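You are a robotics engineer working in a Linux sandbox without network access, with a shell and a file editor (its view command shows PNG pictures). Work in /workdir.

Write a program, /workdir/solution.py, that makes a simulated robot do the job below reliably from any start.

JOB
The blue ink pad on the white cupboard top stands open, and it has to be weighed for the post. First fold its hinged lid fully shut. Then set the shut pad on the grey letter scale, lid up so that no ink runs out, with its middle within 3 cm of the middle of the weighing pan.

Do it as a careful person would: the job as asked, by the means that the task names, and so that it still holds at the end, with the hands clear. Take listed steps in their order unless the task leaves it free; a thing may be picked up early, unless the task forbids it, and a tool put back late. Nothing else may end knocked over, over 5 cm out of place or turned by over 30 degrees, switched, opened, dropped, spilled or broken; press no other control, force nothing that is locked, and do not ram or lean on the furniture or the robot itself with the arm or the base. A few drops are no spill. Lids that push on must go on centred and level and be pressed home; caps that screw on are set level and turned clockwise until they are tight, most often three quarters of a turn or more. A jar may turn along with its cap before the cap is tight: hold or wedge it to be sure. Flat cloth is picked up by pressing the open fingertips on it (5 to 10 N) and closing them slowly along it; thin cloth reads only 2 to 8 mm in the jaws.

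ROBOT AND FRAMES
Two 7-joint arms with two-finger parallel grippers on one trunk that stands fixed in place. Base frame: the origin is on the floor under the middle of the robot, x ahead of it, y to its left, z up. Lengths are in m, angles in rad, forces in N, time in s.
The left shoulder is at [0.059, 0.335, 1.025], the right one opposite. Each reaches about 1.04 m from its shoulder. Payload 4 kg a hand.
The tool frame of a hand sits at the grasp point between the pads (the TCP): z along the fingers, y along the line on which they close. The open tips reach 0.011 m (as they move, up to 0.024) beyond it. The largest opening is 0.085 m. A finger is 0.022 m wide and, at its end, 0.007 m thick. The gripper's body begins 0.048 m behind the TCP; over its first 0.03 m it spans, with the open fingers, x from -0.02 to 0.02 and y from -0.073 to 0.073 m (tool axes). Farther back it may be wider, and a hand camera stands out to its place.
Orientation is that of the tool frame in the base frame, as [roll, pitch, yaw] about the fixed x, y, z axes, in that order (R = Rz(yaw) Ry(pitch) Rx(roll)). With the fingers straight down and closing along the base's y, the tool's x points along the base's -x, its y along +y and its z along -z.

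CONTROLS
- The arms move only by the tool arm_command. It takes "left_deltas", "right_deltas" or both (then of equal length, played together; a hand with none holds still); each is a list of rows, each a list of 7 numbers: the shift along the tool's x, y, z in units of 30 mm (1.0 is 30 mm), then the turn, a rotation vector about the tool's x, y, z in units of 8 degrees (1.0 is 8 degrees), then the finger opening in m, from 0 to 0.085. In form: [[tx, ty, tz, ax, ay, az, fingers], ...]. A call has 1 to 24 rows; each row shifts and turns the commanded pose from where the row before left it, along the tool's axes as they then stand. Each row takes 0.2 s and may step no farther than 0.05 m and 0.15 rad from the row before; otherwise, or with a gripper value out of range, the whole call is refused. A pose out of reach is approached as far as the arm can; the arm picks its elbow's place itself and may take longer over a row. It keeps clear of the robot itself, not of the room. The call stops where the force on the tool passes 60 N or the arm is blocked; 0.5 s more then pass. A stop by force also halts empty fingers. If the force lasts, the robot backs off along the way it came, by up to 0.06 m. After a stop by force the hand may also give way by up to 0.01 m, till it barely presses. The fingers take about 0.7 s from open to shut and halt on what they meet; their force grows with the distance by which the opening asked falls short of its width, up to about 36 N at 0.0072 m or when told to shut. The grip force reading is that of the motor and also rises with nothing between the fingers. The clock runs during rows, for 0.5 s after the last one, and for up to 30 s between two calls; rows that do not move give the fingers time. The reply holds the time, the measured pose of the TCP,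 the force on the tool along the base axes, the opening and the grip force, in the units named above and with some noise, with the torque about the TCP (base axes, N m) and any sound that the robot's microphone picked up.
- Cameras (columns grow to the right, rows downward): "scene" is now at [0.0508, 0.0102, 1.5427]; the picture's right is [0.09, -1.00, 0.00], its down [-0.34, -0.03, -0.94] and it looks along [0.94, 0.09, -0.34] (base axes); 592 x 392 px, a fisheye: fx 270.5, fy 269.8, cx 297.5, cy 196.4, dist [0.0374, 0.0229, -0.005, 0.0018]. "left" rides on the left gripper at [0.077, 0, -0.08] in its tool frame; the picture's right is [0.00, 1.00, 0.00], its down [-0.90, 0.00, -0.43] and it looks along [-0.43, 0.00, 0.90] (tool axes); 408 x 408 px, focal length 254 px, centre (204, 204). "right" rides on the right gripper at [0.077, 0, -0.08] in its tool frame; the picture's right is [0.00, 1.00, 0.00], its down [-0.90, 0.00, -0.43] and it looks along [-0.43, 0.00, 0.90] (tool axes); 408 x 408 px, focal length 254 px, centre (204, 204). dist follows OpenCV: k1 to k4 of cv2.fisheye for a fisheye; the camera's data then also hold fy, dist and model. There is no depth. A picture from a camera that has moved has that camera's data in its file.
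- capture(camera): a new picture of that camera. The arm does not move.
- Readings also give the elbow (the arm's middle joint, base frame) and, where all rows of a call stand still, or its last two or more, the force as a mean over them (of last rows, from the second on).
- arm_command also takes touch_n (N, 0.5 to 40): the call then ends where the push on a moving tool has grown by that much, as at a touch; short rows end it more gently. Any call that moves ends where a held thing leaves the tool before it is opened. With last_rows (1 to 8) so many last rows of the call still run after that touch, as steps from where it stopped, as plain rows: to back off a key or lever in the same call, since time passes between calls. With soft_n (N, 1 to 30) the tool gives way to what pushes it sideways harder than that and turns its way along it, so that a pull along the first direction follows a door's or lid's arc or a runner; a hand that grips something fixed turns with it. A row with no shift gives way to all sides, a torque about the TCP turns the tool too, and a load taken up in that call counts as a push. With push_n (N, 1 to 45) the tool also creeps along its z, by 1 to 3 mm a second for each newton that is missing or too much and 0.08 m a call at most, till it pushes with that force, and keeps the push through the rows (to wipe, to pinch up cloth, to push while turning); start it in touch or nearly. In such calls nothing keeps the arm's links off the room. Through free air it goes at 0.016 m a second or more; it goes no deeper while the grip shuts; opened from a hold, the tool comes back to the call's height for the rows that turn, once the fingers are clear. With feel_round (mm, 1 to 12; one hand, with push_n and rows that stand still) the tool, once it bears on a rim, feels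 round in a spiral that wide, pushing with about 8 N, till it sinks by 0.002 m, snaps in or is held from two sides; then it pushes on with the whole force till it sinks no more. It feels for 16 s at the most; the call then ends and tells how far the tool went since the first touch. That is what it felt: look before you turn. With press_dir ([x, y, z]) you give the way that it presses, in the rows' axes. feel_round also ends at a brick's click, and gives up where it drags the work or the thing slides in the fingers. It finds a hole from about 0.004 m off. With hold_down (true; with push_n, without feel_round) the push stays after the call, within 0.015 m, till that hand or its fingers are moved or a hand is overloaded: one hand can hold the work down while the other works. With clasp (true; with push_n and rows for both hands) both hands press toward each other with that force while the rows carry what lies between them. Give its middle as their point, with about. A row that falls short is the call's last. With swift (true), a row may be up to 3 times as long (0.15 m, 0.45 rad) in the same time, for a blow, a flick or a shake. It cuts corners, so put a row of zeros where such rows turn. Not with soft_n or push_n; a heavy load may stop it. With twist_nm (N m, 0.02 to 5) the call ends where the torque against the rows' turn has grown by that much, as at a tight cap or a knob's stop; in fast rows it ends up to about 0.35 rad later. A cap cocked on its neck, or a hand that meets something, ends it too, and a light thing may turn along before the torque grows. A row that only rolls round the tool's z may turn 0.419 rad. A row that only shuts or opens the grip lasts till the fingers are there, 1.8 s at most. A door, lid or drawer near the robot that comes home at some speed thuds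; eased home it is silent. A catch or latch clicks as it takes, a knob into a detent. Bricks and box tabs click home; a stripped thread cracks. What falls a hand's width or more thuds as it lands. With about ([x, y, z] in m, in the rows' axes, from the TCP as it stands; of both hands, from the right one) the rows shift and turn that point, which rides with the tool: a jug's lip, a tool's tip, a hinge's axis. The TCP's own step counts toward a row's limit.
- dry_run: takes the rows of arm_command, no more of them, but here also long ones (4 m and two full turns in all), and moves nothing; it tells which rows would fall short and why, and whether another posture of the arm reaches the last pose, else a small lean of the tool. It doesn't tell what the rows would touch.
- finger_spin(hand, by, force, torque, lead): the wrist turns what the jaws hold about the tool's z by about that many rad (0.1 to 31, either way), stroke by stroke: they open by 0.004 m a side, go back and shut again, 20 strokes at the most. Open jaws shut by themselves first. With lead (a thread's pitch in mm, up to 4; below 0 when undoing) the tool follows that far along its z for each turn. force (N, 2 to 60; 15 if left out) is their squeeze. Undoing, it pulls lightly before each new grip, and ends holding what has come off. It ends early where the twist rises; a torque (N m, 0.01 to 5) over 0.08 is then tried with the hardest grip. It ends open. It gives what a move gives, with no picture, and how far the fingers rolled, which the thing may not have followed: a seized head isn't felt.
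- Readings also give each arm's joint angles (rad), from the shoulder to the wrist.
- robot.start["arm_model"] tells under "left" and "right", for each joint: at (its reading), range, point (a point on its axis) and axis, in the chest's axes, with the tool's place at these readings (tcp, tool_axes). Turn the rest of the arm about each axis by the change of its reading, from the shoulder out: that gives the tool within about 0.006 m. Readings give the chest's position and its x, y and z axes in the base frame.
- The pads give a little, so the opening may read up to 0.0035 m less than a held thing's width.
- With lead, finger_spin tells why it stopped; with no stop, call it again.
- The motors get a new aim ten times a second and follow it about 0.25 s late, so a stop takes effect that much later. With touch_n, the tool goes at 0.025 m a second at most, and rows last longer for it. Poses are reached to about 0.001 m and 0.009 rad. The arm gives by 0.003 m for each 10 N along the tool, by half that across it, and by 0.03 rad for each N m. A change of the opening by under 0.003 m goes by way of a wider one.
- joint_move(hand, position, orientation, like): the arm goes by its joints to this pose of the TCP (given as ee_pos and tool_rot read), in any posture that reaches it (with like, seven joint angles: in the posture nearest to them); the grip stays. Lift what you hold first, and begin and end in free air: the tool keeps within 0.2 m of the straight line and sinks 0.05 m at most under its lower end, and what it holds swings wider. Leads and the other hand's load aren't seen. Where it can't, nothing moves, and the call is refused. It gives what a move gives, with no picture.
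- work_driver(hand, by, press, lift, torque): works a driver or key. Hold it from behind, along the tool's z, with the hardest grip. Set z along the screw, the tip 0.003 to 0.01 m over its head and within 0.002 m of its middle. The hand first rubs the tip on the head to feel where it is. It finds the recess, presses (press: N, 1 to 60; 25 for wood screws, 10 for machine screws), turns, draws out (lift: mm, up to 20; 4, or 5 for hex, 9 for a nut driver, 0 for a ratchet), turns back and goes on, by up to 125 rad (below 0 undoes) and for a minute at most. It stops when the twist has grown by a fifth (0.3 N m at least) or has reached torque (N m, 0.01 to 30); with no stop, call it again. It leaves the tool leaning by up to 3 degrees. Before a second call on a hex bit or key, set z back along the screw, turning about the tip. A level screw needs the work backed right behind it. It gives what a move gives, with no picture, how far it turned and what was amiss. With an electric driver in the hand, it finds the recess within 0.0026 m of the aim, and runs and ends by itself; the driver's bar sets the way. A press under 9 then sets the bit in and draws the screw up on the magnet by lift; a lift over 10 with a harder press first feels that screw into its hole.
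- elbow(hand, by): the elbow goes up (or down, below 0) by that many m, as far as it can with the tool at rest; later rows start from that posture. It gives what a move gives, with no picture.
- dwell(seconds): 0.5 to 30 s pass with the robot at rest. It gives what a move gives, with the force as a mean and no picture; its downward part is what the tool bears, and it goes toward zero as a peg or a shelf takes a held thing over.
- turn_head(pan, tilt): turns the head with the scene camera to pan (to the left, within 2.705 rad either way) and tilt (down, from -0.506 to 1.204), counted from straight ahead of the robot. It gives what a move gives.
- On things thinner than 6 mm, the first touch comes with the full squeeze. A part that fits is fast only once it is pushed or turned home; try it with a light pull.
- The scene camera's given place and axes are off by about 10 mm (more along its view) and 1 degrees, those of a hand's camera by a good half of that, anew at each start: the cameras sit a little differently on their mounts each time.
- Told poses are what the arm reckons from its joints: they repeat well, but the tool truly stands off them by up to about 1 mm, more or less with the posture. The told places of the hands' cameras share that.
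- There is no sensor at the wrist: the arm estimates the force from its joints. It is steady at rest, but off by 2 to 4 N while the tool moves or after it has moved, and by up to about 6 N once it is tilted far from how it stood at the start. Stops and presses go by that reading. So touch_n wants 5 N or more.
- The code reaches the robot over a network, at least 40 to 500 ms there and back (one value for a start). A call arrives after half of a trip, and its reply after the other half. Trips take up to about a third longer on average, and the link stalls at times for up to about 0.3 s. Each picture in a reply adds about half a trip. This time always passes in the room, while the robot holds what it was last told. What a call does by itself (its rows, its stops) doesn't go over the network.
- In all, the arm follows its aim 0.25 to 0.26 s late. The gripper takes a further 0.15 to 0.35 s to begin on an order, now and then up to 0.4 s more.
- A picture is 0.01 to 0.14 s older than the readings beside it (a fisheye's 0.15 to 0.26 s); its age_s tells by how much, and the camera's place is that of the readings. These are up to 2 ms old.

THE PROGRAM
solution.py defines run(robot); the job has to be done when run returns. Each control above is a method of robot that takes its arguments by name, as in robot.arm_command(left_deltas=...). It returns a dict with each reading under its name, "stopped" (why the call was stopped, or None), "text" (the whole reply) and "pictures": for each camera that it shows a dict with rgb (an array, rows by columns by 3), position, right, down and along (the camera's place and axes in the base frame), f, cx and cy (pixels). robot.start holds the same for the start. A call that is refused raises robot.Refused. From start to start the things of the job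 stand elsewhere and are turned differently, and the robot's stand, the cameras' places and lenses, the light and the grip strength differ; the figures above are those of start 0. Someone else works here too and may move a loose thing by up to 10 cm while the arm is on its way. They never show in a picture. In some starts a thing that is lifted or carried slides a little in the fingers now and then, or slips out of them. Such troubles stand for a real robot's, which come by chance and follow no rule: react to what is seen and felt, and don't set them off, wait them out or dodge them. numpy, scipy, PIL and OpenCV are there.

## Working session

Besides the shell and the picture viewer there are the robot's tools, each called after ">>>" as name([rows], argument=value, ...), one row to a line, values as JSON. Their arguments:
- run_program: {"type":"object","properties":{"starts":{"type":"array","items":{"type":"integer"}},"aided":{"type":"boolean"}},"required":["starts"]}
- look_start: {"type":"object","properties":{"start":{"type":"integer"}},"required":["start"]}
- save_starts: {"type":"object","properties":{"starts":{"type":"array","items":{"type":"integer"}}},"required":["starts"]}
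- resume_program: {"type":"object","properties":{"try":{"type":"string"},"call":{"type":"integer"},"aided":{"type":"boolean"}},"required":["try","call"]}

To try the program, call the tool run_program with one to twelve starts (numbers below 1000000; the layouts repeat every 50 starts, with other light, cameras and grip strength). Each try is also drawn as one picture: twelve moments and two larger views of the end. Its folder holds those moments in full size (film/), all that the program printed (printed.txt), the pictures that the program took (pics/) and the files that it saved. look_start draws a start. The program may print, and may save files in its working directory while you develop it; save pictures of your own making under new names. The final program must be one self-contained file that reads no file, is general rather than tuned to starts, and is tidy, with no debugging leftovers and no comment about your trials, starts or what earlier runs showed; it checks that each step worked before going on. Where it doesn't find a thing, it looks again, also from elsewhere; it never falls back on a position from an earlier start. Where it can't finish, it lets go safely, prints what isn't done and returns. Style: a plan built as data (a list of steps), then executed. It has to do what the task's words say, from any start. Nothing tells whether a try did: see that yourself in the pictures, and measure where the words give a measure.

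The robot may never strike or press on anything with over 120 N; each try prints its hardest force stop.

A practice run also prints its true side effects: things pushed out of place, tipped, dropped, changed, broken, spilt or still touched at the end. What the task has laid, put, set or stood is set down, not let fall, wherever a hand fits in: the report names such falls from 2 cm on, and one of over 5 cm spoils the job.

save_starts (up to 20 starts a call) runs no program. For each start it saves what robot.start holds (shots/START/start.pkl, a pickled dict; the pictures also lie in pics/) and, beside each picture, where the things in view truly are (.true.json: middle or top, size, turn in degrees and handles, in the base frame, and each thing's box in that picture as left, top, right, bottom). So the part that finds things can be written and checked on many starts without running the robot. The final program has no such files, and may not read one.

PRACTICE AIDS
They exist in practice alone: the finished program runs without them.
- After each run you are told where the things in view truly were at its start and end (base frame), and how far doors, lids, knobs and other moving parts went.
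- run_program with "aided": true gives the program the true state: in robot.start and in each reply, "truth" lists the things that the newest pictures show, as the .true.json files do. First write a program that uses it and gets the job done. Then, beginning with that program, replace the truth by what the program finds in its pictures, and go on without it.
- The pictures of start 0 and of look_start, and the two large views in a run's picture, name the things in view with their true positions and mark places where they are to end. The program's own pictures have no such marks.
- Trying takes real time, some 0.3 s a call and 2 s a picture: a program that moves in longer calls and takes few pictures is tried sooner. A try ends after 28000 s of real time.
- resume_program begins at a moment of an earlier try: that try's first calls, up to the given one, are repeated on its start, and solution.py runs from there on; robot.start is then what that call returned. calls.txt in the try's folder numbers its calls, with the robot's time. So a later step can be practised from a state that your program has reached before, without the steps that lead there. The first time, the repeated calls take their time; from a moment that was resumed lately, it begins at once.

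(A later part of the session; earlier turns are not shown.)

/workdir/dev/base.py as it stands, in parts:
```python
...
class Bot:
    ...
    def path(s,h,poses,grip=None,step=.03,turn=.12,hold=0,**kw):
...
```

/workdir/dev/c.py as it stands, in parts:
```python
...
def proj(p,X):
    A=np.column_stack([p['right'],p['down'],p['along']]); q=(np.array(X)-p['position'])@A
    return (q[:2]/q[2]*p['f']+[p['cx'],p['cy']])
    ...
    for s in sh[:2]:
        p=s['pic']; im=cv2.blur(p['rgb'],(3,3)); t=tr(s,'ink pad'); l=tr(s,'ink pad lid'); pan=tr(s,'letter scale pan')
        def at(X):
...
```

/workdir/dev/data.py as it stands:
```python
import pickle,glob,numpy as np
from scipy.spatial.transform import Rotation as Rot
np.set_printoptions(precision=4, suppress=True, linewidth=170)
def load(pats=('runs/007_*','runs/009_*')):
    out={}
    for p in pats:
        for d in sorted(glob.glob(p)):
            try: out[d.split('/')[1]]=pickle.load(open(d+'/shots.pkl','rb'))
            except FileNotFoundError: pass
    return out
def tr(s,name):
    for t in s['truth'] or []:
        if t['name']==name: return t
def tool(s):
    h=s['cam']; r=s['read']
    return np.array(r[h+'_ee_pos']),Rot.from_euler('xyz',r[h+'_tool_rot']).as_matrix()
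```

View /workdir/pics/v.png

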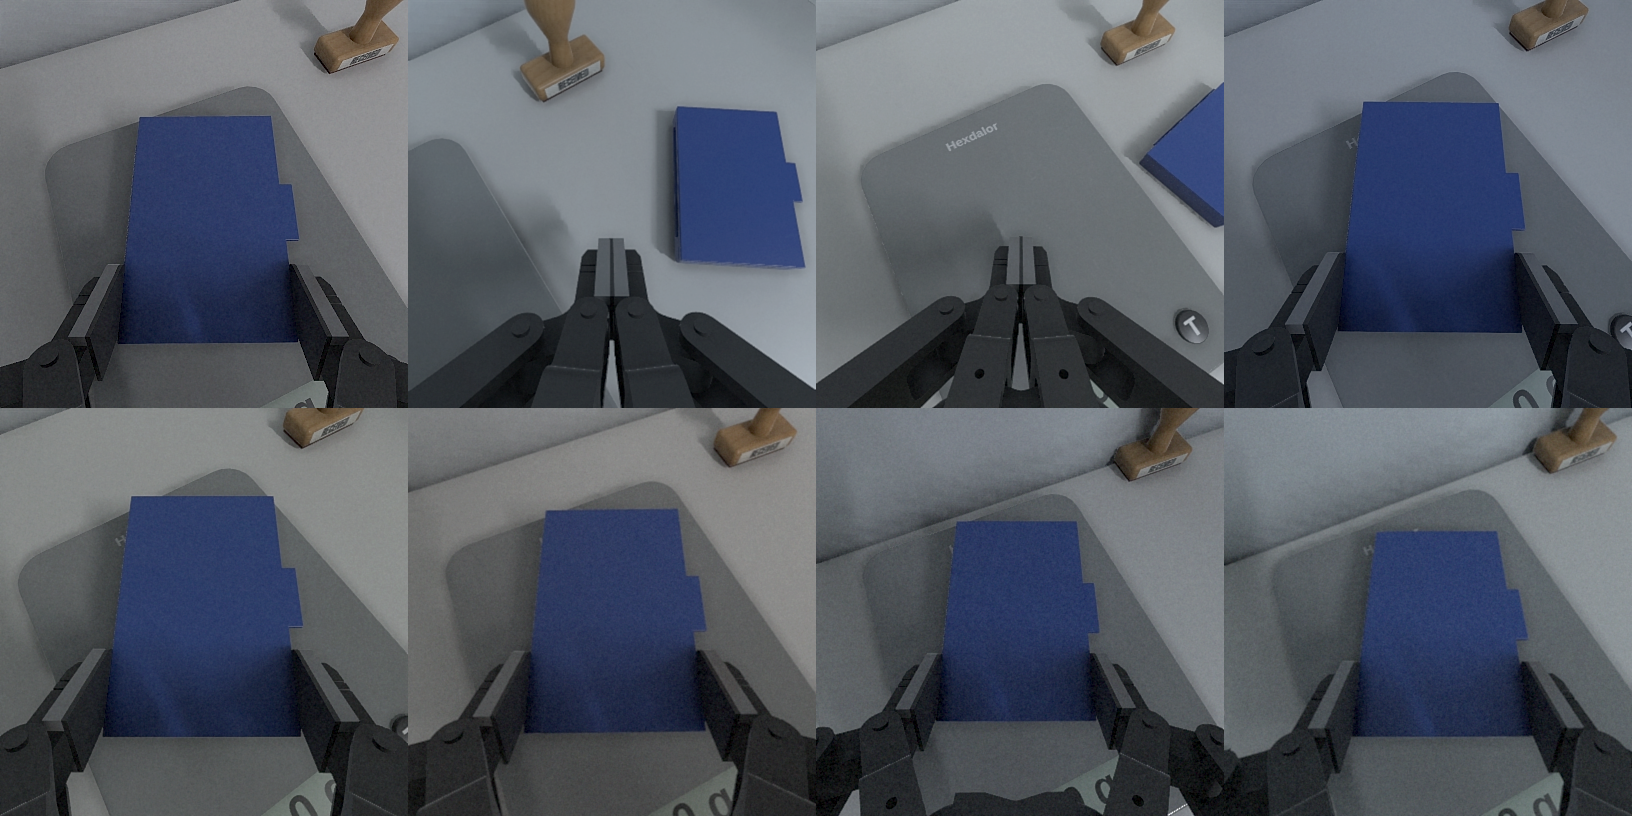

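```bash
cd /workdir && cat > dev/g.py <<'E'
import sys; sys.path.insert(0,'dev')
from data import *
import cv2
from scipy import ndimage
from scipy.optimize import least_squares
def sample(im,uv): return ndimage.map_coordinates(im,[uv[...,1],uv[...,0]],order=1,mode='nearest')
def balanced(rgb):
    im=rgb.astype(np.float32); g=im.mean(2); pale=(g>np.percentile(g,60))&(np.ptp(im,axis=2)<.3*g)
    return im/np.median(im[pale],axis=0)
def snap(im,uv,n,reach):
    t=np.arange(-reach,reach+.01,.25); prof=sample(im,uv[:,None]+t[:,None]*n[:,None])
    sl=np.gradient(prof,axis=1); w=np.maximum(sl-.5*sl.max(1,keepdims=True),0)+1e-12
    return uv+n*((w@t)/w.sum(1))[:,None],prof[:,0],prof[:,-1]
def outline(rgb):
    im=cv2.GaussianBlur(balanced(rgb),(0,0),.8)
    blue=(im[...,2]>1.45*im[...,:2].max(2)+.03).astype(np.uint8)
    blue=cv2.morphologyEx(blue,cv2.MORPH_CLOSE,np.ones((5,5),np.uint8))
    cs,_=cv2.findContours(blue,cv2.RETR_EXTERNAL,cv2.CHAIN_APPROX_NONE)
    if not cs: return np.zeros((0,2))
    c=max(cs,key=cv2.contourArea)[:,0].astype(float)
    t=np.roll(c,-3,0)-np.roll(c,3,0); n=np.column_stack([-t[:,1],t[:,0]]); n/=np.linalg.norm(n,axis=1)[:,None]+1e-9
    p,a,b=snap(im[...,0],c,n,3)
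    ok=(b-a>.18)&(c>3).all(1)&(c<404).all(1)
    return p[ok][::3]
def box(x,y,z): return np.array([[a,b,c] for a in x for b in y for c in z],float)
def parts(c,hd,lid,m):
    base=box((-m[0],m[1]),(-m[2],m[2]),(0,m[3]))
    L=box((-m[4],m[5]),(-m[6],m[6]),(m[3],m[7])); T=box((-m[8],-m[4]+.002),(-m[9],m[9]),(m[10],m[7]))
    piv=np.array([m[11],0,m[12]]); Rl=Rot.from_euler('y',lid).as_matrix(); Rz=Rot.from_euler('z',hd).as_matrix()
    return [c+P@Rz.T for P in(base,(L-piv)@Rl.T+piv,(T-piv)@Rl.T+piv)]
def proj(p,e,X):
    A=np.column_stack([p['right'],p['down'],p['along']]); o=p['position']+A@e[:3]; A=A@Rot.from_rotvec(e[3:]).as_matrix()
    q=(X-o)@A; return q[...,:2]/q[...,2:]*p['f']+[p['cx']-.5,p['cy']-.5]
def sd(pts,polys):
    out=[]
    for P in polys:
        H=P[cv2.convexHull(P.astype(np.float32),returnPoints=False)[:,0]]
        t=np.roll(H,-1,0)-H; n=np.column_stack([t[:,1],-t[:,0]])/(np.linalg.norm(t,axis=1)[:,None]+1e-9)
        out.append((pts@n.T-(H*n).sum(1)).max(1))
    return np.min(out,0)
if __name__=='__main__':
    D=load(); cams=[]; obs=[]; poses=[]
    for k,sh in D.items():
        seen={}
        for s in sh:
            t=tr(s,'ink pad'); l=tr(s,'ink pad lid')
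            if not t or not l or s['tag'] in('lifted','carried','set'): continue
            P=outline(s['pic']['rgb'])
            if len(P)<30: continue
            c=np.array(t['centre'])-[0,0,.007]; hd=np.radians(t['yaw']+90); lid=np.radians(l['now'])
            m0=np.array([.036,.036,.055,.011,.036,.036,.055,.017,.043,.015,.014,.037,.011])
            if np.median(np.abs(sd(P,[proj(s['pic'],np.zeros(6),X) for X in parts(c,hd,lid,m0)])))>25: continue
            key=(k,s['cam'])
            if key not in cams: cams.append(key)
            obs.append((s,P[::2],c,hd,lid,cams.index(key)))
    print(len(obs),len(cams))
    def res1(o,m,e): s,P,c,hd,lid,_=o; return sd(P,[proj(s['pic'],e,X) for X in parts(c,hd,lid,m)])
    sig=np.r_[[.006]*3,[.01]*3]
    def f(v):
        m=v[:13]; E=v[13:].reshape(-1,6)
        return np.concatenate([res1(o,m,E[o[5]]) for o in obs]+[(E/sig).ravel()*2,(m-m0)/.002])
    from scipy.sparse import lil_matrix
    n=sum(len(o[1]) for o in obs); S=lil_matrix((n+6*len(cams)+13,13+6*len(cams))); i=0
    for o in obs: S[i:i+len(o[1]),:13]=1; S[i:i+len(o[1]),13+6*o[5]:19+6*o[5]]=1; i+=len(o[1])
    for j in range(6*len(cams)): S[i+j,13+j]=1
    for j in range(13): S[i+6*len(cams)+j,j]=1
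    r=least_squares(f,np.r_[m0,np.zeros(6*len(cams))],jac_sparsity=S,loss='soft_l1',x_scale=1e-3,max_nfev=60,diff_step=None)
    print(r.x[:13]*1000); E=r.x[13:].reshape(-1,6)
    for k,e in zip(cams,E): print(k,e[:3]*1000,np.degrees(e[3:]))
    print('median abs',np.median(np.abs(r.fun[:n])))
    pickle.dump((r.x[:13],dict(zip(cams,E))),open('dev/global.pkl','wb'))
E
time python3 dev/g.py
```

```text
97 22
[33.5106 34.8981 54.1826 13.4055 35.0388 37.2042 55.0934 17.0836 41.0543 14.0921 17.0834 37.9145 12.0497]
('007_start0', 'right') [ 8.4333  0.6366 -8.976 ] [ 0.1808 -0.4125  0.4824]
('007_start0', 'left') [ 0.171  -2.1883  2.8677] [0.177  0.1536 0.3239]
('007_start4', 'right') [-4.2436  0.9331  0.5484] [-0.1019  0.4851 -0.1376]
('007_start4', 'left') [-1.2122 -4.532   3.8807] [ 0.53   -0.2937  0.2009]
('007_start8', 'right') [-7.1243 -6.3354  2.158 ] [ 0.2677 -0.1642 -0.5864]
('007_start8', 'left') [-0.875   0.1921  4.3785] [-0.2731  0.4247  0.2118]
('009_start10', 'right') [-0.7728 -0.3837 -4.9629] [-0.1435 -0.1596 -0.006 ]
('009_start10', 'left') [ -1.0161   0.3861 -10.0924] [ 0.1047  0.0351 -0.3136]
('009_start16', 'right') [-0.314  -3.1755  8.573 ] [-0.2418  0.1497  0.2319]
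('009_start16', 'left') [-3.3649 -1.1955  6.3802] [-0.1709  0.337  -0.2711]
('009_start2', 'right') [ 1.9492 -4.2986 17.6861] [ 0.376  -0.4745 -0.1217]
('009_start2', 'left') [-0.0897  5.3098 12.7472] [ 0.1651 -0.0976 -0.0842]
('009_start20', 'right') [-1.8699  1.2803  4.4826] [-0.3134 -0.2067  0.469 ]
('009_start20', 'left') [-2.0533  2.1987  4.2405] [0.2244 0.4945 0.7524]
('009_start26', 'right') [-4.6337 -0.6585 -2.2345] [-0.549   0.0935 -0.5113]
('009_start26', 'left') [-0.8803  0.6217 -9.1063] [ 0.4661  0.6958 -0.2355]
('009_start32', 'right') [-0.9945 -3.727  -6.3169] [ 0.88   -0.3972 -0.0498]
('009_start32', 'left') [-4.9502 -1.9388  1.3921] [ 0.1671 -0.2232  0.1032]
('009_start36', 'right') [ 0.6906 -6.0955  1.0296] [ 0.2216  0.1886 -0.0655]
('009_start36', 'left') [ 2.1609 -0.9183  1.4746] [-0.3763  0.2916 -1.0021]
('009_start9', 'right') [-1.7586  0.1843 -8.161 ] [ 0.1388 -0.2029 -0.0128]
('009_start9', 'left') [ -2.3496   2.0762 -13.4343] [0.5371 0.22   0.5055]
median abs 0.3279150488280749
real	0m10.903s
user	0m10.999s
sys	0m0.104s
```

```bash
cd /workdir && cat > dev/f.py <<'E'
import sys; sys.path.insert(0,'dev')
from g import *
m,E=pickle.load(open('dev/global.pkl','rb')); D=load(); ims=[]
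for k,h in list(E)[:22:4]:
    s=[s for s in D[k] if s['cam']==h and s['tag'] in('shut','hover')][0]
    p,R=tool(s); w=s['read'][h+'_gripper_width']/2
    im=cv2.resize((255*(s['pic']['rgb'][:,:,::-1]/255.)**.6).astype(np.uint8),None,fx=2,fy=2,interpolation=cv2.INTER_CUBIC)
    for sg in(-1,1):
        X=np.array([[-.011,sg*w,.011],[.011,sg*w,.011],[.011,sg*w,-.0265],[-.011,sg*w,-.0265]])@R.T+p
        uv=(proj(s['pic'],E[k,h],X)+.5)*2-.5
        cv2.polylines(im,[np.round(uv*8).astype(np.int32)],True,(0,0,255),1,cv2.LINE_AA,3)
    X=np.array([[.0,-.02,-.048],[.0,.02,-.048],[-.02,-.02,-.048],[-.02,.02,-.048],[.02,-.02,-.048],[.02,.02,-.048]])@R.T+p
    for u in (proj(s['pic'],E[k,h],X)+.5)*2-.5: cv2.circle(im,tuple(u.astype(int)),2,(0,255,0),-1)
    ims.append(im[440:])
cv2.imwrite('pics/v.png',np.vstack([np.hstack(ims[i:i+2]) for i in(0,2,4)]))
E
python3 dev/f.py
```

```text
Traceback (most recent call last):
  File "/workdir/dev/f.py", line 5, in <module>
    s=[s for s in D[k] if s['cam']==h and s['tag'] in('shut','hover')][0]
      ~~~~~~~~~~~~~~~~~~~~~~~~~~~~~~~~~~~~~~~~~~~~~~~~~~~~~~~~~~~~~~~~^^^
IndexError: list index out of range
```

View /workdir/pics/v.png

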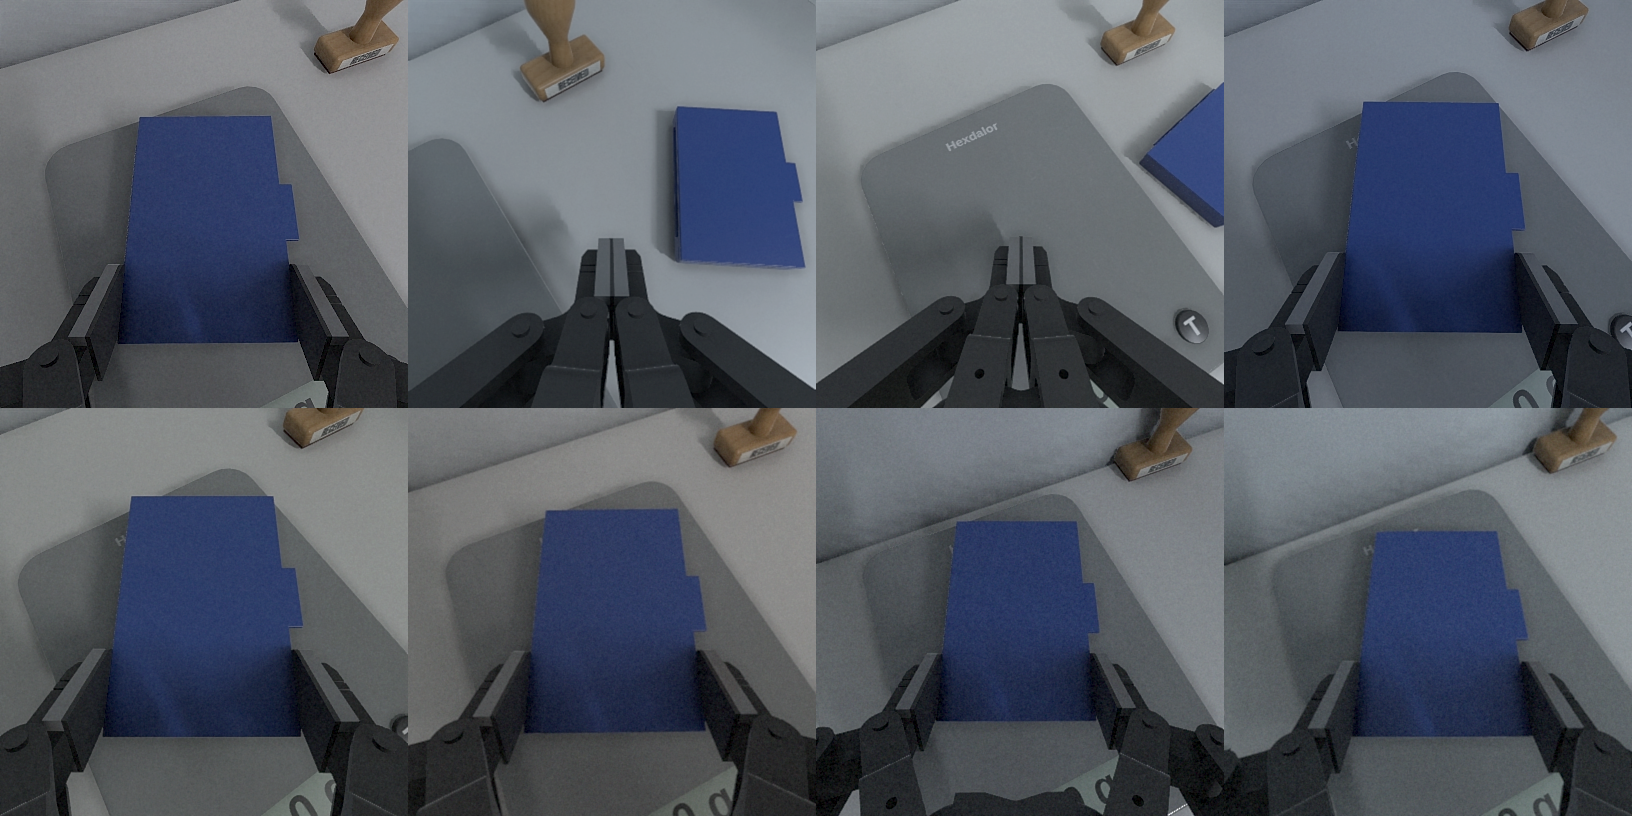

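```bash
cd /workdir && sed -i 's/list(E)\[:22:4\]/[list(E)[i] for i in (0,3,7,10,11,21)]/' dev/f.py && python3 dev/f.py
```

```text
(no output)
```

View /workdir/pics/v.png

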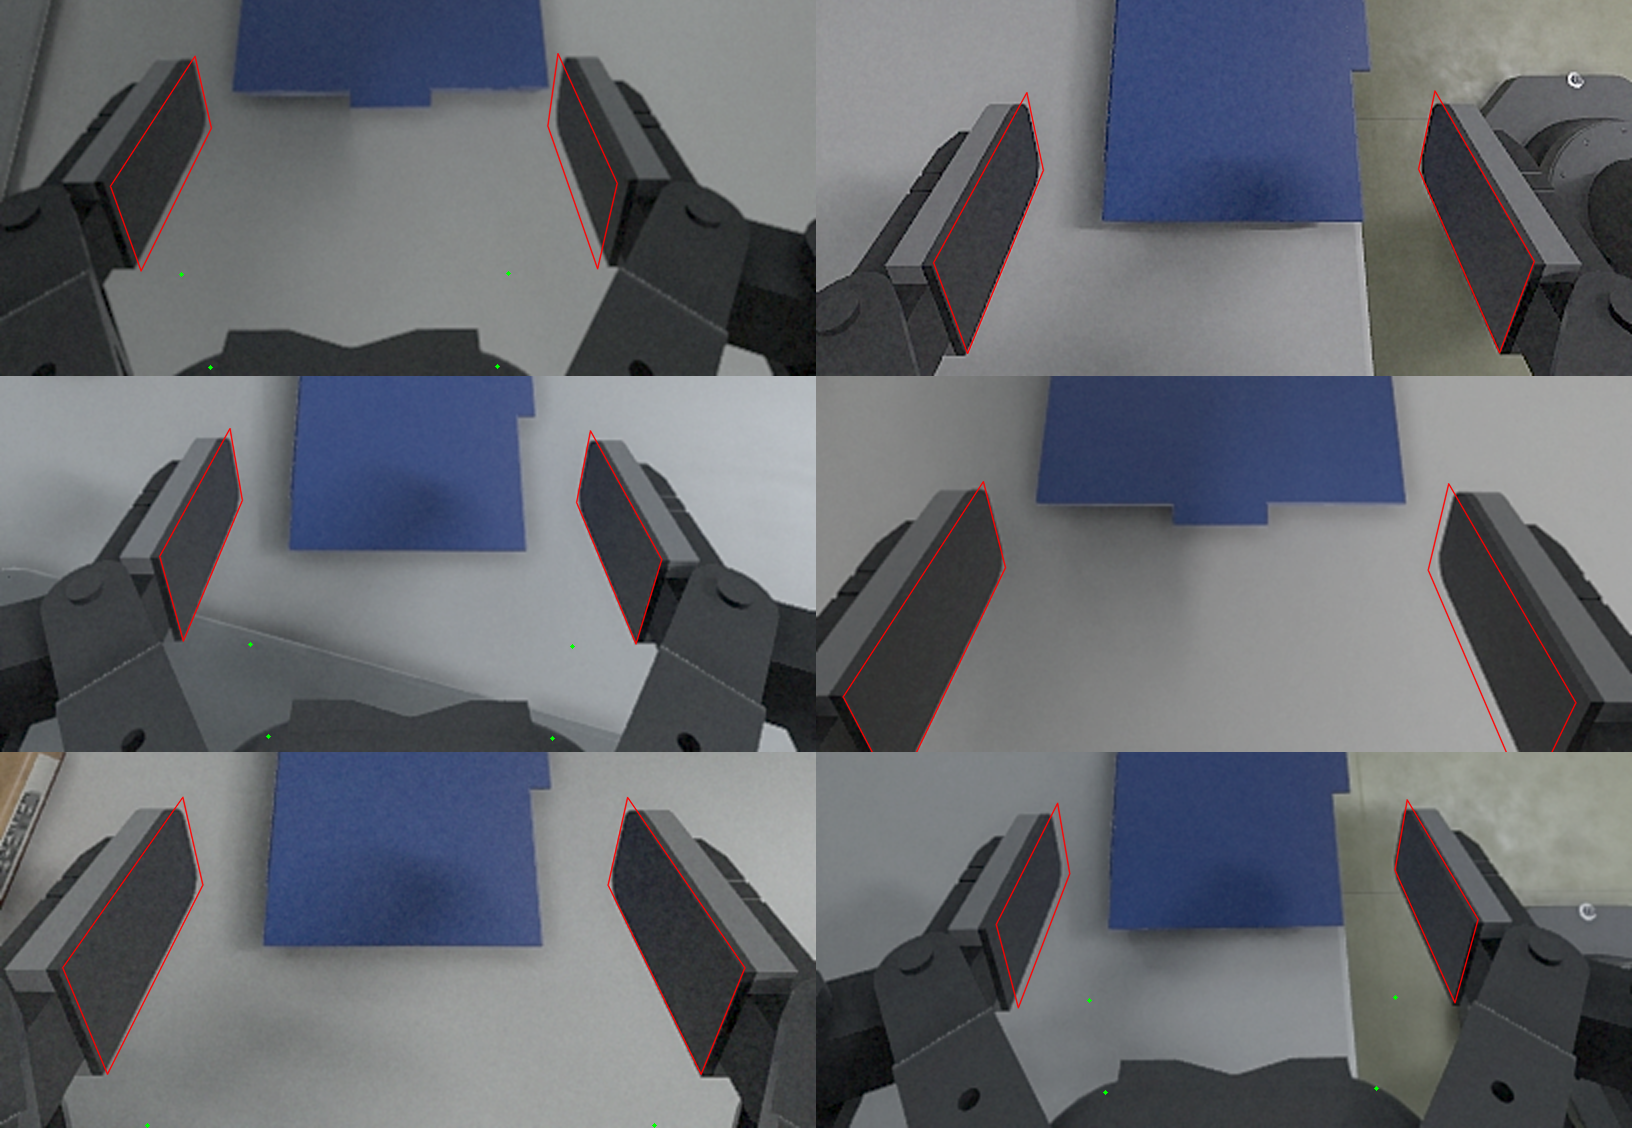

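```bash
cd /workdir && cat > dev/h.py <<'E'
import sys; sys.path.insert(0,'dev')
from g import *
def edge_field(gray,sigma,soft):
    g=np.log(gray+.08); gx=ndimage.gaussian_filter(g,sigma,order=(0,1)); gy=ndimage.gaussian_filter(g,sigma,order=(1,0))
    s=np.hypot(gx,gy)+soft
    return gx/s,gy/s
def fingers(w,k):
    h=w/2
    segs=[((-.011+k[0],h,.005),(-.011+k[0],h,-.024),16),((.006,h,.011+k[1]),(-.006,h,.011+k[1]),8),
          ((.011,h+.0017+k[2],-.024),(.011,h+.0017+k[2],.004),16),((.011,h+.0065,-.0265+k[3]),(.011,h+.003,-.0265+k[3]),4),
          ((.0095,h+.006,.0098+k[4]),(.0095,h+.0015,.0098+k[4]),4)]
    P=[];T=[];I=[]
    for i,(a,b,n) in enumerate(segs):
        for sg in(1,-1):
            P.append(np.linspace(a,b,n)*[1,sg,1]); T.append(np.tile(sg*np.subtract(b,a)*[1,sg,1],(n,1))); I+=[i]*n
    return np.vstack(P),np.vstack(T),np.array(I)
SIG=np.array([.004,.004,.009,.007,.007,.007])
def calib(s,k,draw=False):
    pic=s['pic']; p,R=tool(s); w=s['read'][s['cam']+'_gripper_width']
    P,T,I=fingers(w,k); P=P@R.T+p; T=T@R.T
    gray=balanced(pic['rgb']).max(2); gx,gy=edge_field(gray,2,.03)
    A=np.column_stack([pic['right'],pic['down'],pic['along']])
    def normals(e):
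        t=proj(pic,e,P+.01*T)-proj(pic,e,P); return np.column_stack([t[:,1],-t[:,0]])/np.linalg.norm(t,axis=1)[:,None]*np.where(I==3,-1,1)[:,None]*-1
    n=normals(np.zeros(6))
    G=np.stack(np.meshgrid(np.arange(-.014,.0141,.001),np.arange(-.014,.0141,.001),np.arange(-.028,.0281,.002)),-1).reshape(-1,3)
    uv=proj(pic,np.zeros(6),P[None]-(G@A.T)[:,None]); u=np.clip(np.round(uv).astype(int),0,407)
    sc=(gx[u[...,1],u[...,0]]*n[:,0]+gy[u[...,1],u[...,0]]*n[:,1]).mean(1)
    e=np.r_[G[sc.argmax()],0,0,0]; sm=cv2.GaussianBlur(gray,(0,0),.8)
    for reach in(4,2.5):
        uv=proj(pic,e,P); n=normals(e); q,a,b=snap(sm,uv,n,reach); ok=(b>1.25*a)&(uv>4).all(1)&(uv<403).all(1)
        r=least_squares(lambda e:np.r_[((proj(pic,e,P)-q)*n).sum(1)[ok],e/SIG*.7],e,loss='soft_l1',f_scale=.7,x_scale=SIG); e=r.x
    res=((proj(pic,e,P)-q)*n).sum(1)
    return e,sc.max(),ok.mean(),np.median(np.abs(res[ok])),(P,q,n,ok,I,uv)
if __name__=='__main__':
    m,E=pickle.load(open('dev/global.pkl','rb')); D=load()
    k=np.zeros(5)
    for key in list(E)[:22]:
        for s in D[key[0]]:
            if s['cam']==key[1] and s['tag'] in('survey','hover','shut'):
                e,sc,ok,res,(P,q,n,okk,I,uv)=calib(s,k)
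                print(key,s['tag'],(e-E[key])[:3]*1000,np.degrees(e-E[key])[3:],round(sc,2),round(ok,2),round(res,2),[round(okk[I==i].mean(),1) for i in range(5)])
E
python3 dev/h.py | sed 's/np.float64//g' | head -50
```

```text
('007_start0', 'right') survey [-1.4956  1.77    3.3891] [-0.0443  0.2248 -0.1589] 0.76 0.92 0.28 [(1.0), (1.0), (1.0), (0.0), (1.0)]
('007_start0', 'right') shut [-0.9825  1.7691  3.4073] [ 0.0394  0.1369 -0.0732] 0.75 0.92 0.29 [(1.0), (1.0), (1.0), (0.0), (1.0)]
('007_start0', 'left') survey [1.2612 0.6338 1.7119] [-0.1018 -0.3412 -0.0178] 0.74 0.91 0.2 [(1.0), (1.0), (1.0), (0.1), (0.8)]
('007_start0', 'left') hover [1.2868 1.4241 1.7204] [-0.0562 -0.3517 -0.0227] 0.73 0.9 0.18 [(1.0), (1.0), (1.0), (0.0), (0.8)]
('007_start4', 'right') survey [-1.7236  0.3135  0.8109] [-0.0126  0.132   0.0639] 0.75 0.92 0.29 [(1.0), (1.0), (1.0), (0.0), (1.0)]
('007_start4', 'right') shut [-0.8724  0.4578  0.8789] [0.1743 0.034  0.2631] 0.73 0.9 0.27 [(1.0), (1.0), (1.0), (0.0), (0.8)]
('007_start4', 'left') survey [ 0.2583 -1.4131  1.5694] [-0.4654  0.1115 -0.0348] 0.72 0.91 0.24 [(1.0), (1.0), (1.0), (0.1), (0.8)]
('007_start4', 'left') hover [-0.4849 -0.8233  0.677 ] [-0.2517  0.2289 -0.2065] 0.74 0.92 0.18 [(1.0), (1.0), (1.0), (0.0), (1.0)]
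('007_start8', 'right') survey [0.7253 2.0276 0.6883] [0.1409 0.136  0.4239] 0.75 0.91 0.26 [(1.0), (1.0), (1.0), (0.1), (0.8)]
('007_start8', 'right') shut [0.7202 2.7008 0.5576] [0.4741 0.1465 0.4204] 0.76 0.92 0.2 [(1.0), (1.0), (1.0), (0.0), (1.0)]
('007_start8', 'left') survey [0.8223 0.347  1.8308] [ 0.1812 -0.2036 -0.1049] 0.73 0.9 0.29 [(1.0), (1.0), (1.0), (0.0), (0.8)]
('007_start8', 'left') hover [ 0.6387 -0.1628  1.0342] [ 0.0246 -0.2213 -0.167 ] 0.76 0.92 0.34 [(1.0), (1.0), (1.0), (0.0), (1.0)]
('009_start10', 'right') survey [-0.3338  1.2973  1.5267] [ 0.1091  0.0323 -0.1601] 0.76 0.92 0.26 [(1.0), (1.0), (1.0), (0.0), (1.0)]
('009_start10', 'right') shut [-0.3018  1.4327  1.4105] [ 0.1106 -0.0848 -0.1077] 0.72 0.9 0.23 [(1.0), (1.0), (1.0), (0.0), (0.8)]
('009_start10', 'left') survey [ 1.2643 -0.6579  0.9423] [-0.1086 -0.2355 -0.0346] 0.74 0.9 0.26 [(1.0), (1.0), (1.0), (0.0), (0.8)]
('009_start10', 'left') hover [ 0.2715 -0.8155  0.4565] [-0.2418 -0.0433  0.0547] 0.73 0.92 0.29 [(1.0), (1.0), (1.0), (0.0), (1.0)]
('009_start16', 'right') survey [0.6427 1.441  1.8758] [ 0.1378 -0.1409  0.4027] 0.75 0.93 0.3 [(1.0), (1.0), (1.0), (0.1), (1.0)]
('009_start16', 'right') shut [0.4449 1.8183 1.8394] [ 0.2705 -0.1175  0.2558] 0.76 0.91 0.29 [(1.0), (1.0), (1.0), (0.0), (0.9)]
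('009_start16', 'left') survey [2.6093 0.7593 1.419 ] [ 0.0989 -0.139   0.2935] 0.7 0.9 0.26 [(1.0), (1.0), (1.0), (0.0), (0.8)]
('009_start16', 'left') hover [2.8751 0.9806 1.9309] [ 0.1529 -0.0012  0.3134] 0.73 0.92 0.26 [(1.0), (1.0), (1.0), (0.0), (1.0)]
('009_start2', 'right') survey [-1.08    0.3475  1.846 ] [-0.3258  0.1276 -0.0762] 0.67 0.84 0.22 [(0.8), (1.0), (1.0), (0.0), (0.9)]
('009_start2', 'right') shut [-0.8739  0.5372  1.738 ] [-0.2617  0.0186 -0.0195] 0.67 0.85 0.23 [(0.8), (1.0), (1.0), (0.0), (1.0)]
('009_start2', 'left') survey [ 1.0258 -1.1023  1.2316] [-0.3396 -0.0916 -0.118 ] 0.7 0.9 0.27 [(1.0), (1.0), (1.0), (0.0), (0.8)]
('009_start2', 'left') hover [ 0.3055 -0.6246  0.8347] [-0.2007 -0.0689 -0.1346] 0.74 0.92 0.3 [(1.0), (1.0), (1.0), (0.0), (1.0)]
('009_start20', 'right') survey [0.0718 0.0062 0.1142] [ 0.1728  0.2508 -0.0872] 0.76 0.92 0.3 [(1.0), (1.0), (1.0), (0.0), (1.0)]
('009_start20', 'right') shut [ 0.1365 -0.9661  0.1242] [-0.0837  0.1782 -0.2058] 0.75 0.93 0.32 [(1.0), (1.0), (1.0), (0.1), (1.0)]
('009_start20', 'left') survey [1.8583 1.4098 2.0435] [-0.2941 -0.5184 -0.1748] 0.73 0.91 0.32 [(1.0), (1.0), (1.0), (0.1), (0.8)]
('009_start20', 'left') hover [0.6088 0.8445 1.4624] [-0.1424 -0.3708 -0.1391] 0.73 0.92 0.39 [(1.0), (1.0), (1.0), (0.0), (1.0)]
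('009_start26', 'right') survey [0.3511 3.8695 0.1785] [ 0.57    0.0415 -0.0362] 0.73 0.92 0.15 [(1.0), (1.0), (1.0), (0.0), (1.0)]
('009_start26', 'right') shut [ 0.9767  3.9393 -0.0087] [ 0.6009 -0.0392  0.0383] 0.74 0.92 0.16 [(1.0), (1.0), (1.0), (0.0), (1.0)]
('009_start26', 'left') survey [ 2.4088 -1.2411  1.5993] [-0.5873 -0.5641  0.4708] 0.74 0.92 0.26 [(1.0), (1.0), (1.0), (0.2), (0.8)]
('009_start26', 'left') hover [ 1.1074 -0.8921  1.7751] [-0.4284 -0.3593  0.5088] 0.75 0.92 0.29 [(1.0), (1.0), (1.0), (0.0), (1.0)]
('009_start32', 'right') survey [-1.765  -1.8868 -1.2033] [-0.5841 -0.1094 -0.7166] 0.77 0.93 0.34 [(1.0), (1.0), (1.0), (0.1), (1.0)]
('009_start32', 'left') survey [0.168  1.1296 2.897 ] [-0.0533 -0.0349  0.0966] 0.69 0.9 0.41 [(1.0), (1.0), (1.0), (0.0), (0.8)]
('009_start32', 'left') shut [-0.357   1.6462  2.3764] [0.0205 0.047  0.1434] 0.74 0.92 0.33 [(1.0), (1.0), (1.0), (0.0), (1.0)]
('009_start32', 'left') hover [-0.25    1.0927  2.0001] [0.1406 0.1773 0.102 ] 0.69 0.88 0.39 [(1.0), (0.9), (1.0), (0.0), (0.6)]
('009_start36', 'right') survey [-1.266   3.2866  2.3327] [ 0.3445 -0.1573 -0.109 ] 0.74 0.92 0.24 [(1.0), (1.0), (1.0), (0.0), (1.0)]
('009_start36', 'right') shut [-0.9425  2.1258  2.3838] [-0.0873 -0.1321 -0.0091] 0.75 0.94 0.28 [(1.0), (1.0), (1.0), (0.2), (1.0)]
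('009_start36', 'left') survey [1.6308 0.6487 1.4673] [ 0.2506 -0.2983  0.1841] 0.7 0.9 0.24 [(1.0), (1.0), (1.0), (0.0), (0.8)]
('009_start36', 'left') hover [0.9845 0.8215 1.0506] [ 0.2462 -0.1273  0.2194] 0.74 0.92 0.26 [(1.0), (1.0), (1.0), (0.0), (1.0)]
('009_start9', 'right') survey [-0.5483  1.6896  2.5804] [-0.0763 -0.0279 -0.0433] 0.74 0.92 0.28 [(1.0), (1.0), (1.0), (0.1), (0.9)]
('009_start9', 'right') shut [-0.3754  1.574   2.561 ] [ 0.0633  0.1209 -0.0092] 0.77 0.92 0.25 [(1.0), (1.0), (1.0), (0.0), (1.0)]
('009_start9', 'left') survey [ 0.9487 -1.7403  2.0883] [-0.3945 -0.1068 -0.0642] 0.71 0.91 0.25 [(1.0), (1.0), (1.0), (0.1), (0.8)]
('009_start9', 'left') hover [ 1.5392 -1.2392  1.8212] [-0.4707 -0.0901  0.1942] 0.74 0.92 0.28 [(1.0), (1.0), (1.0), (0.0), (1.0)]
```

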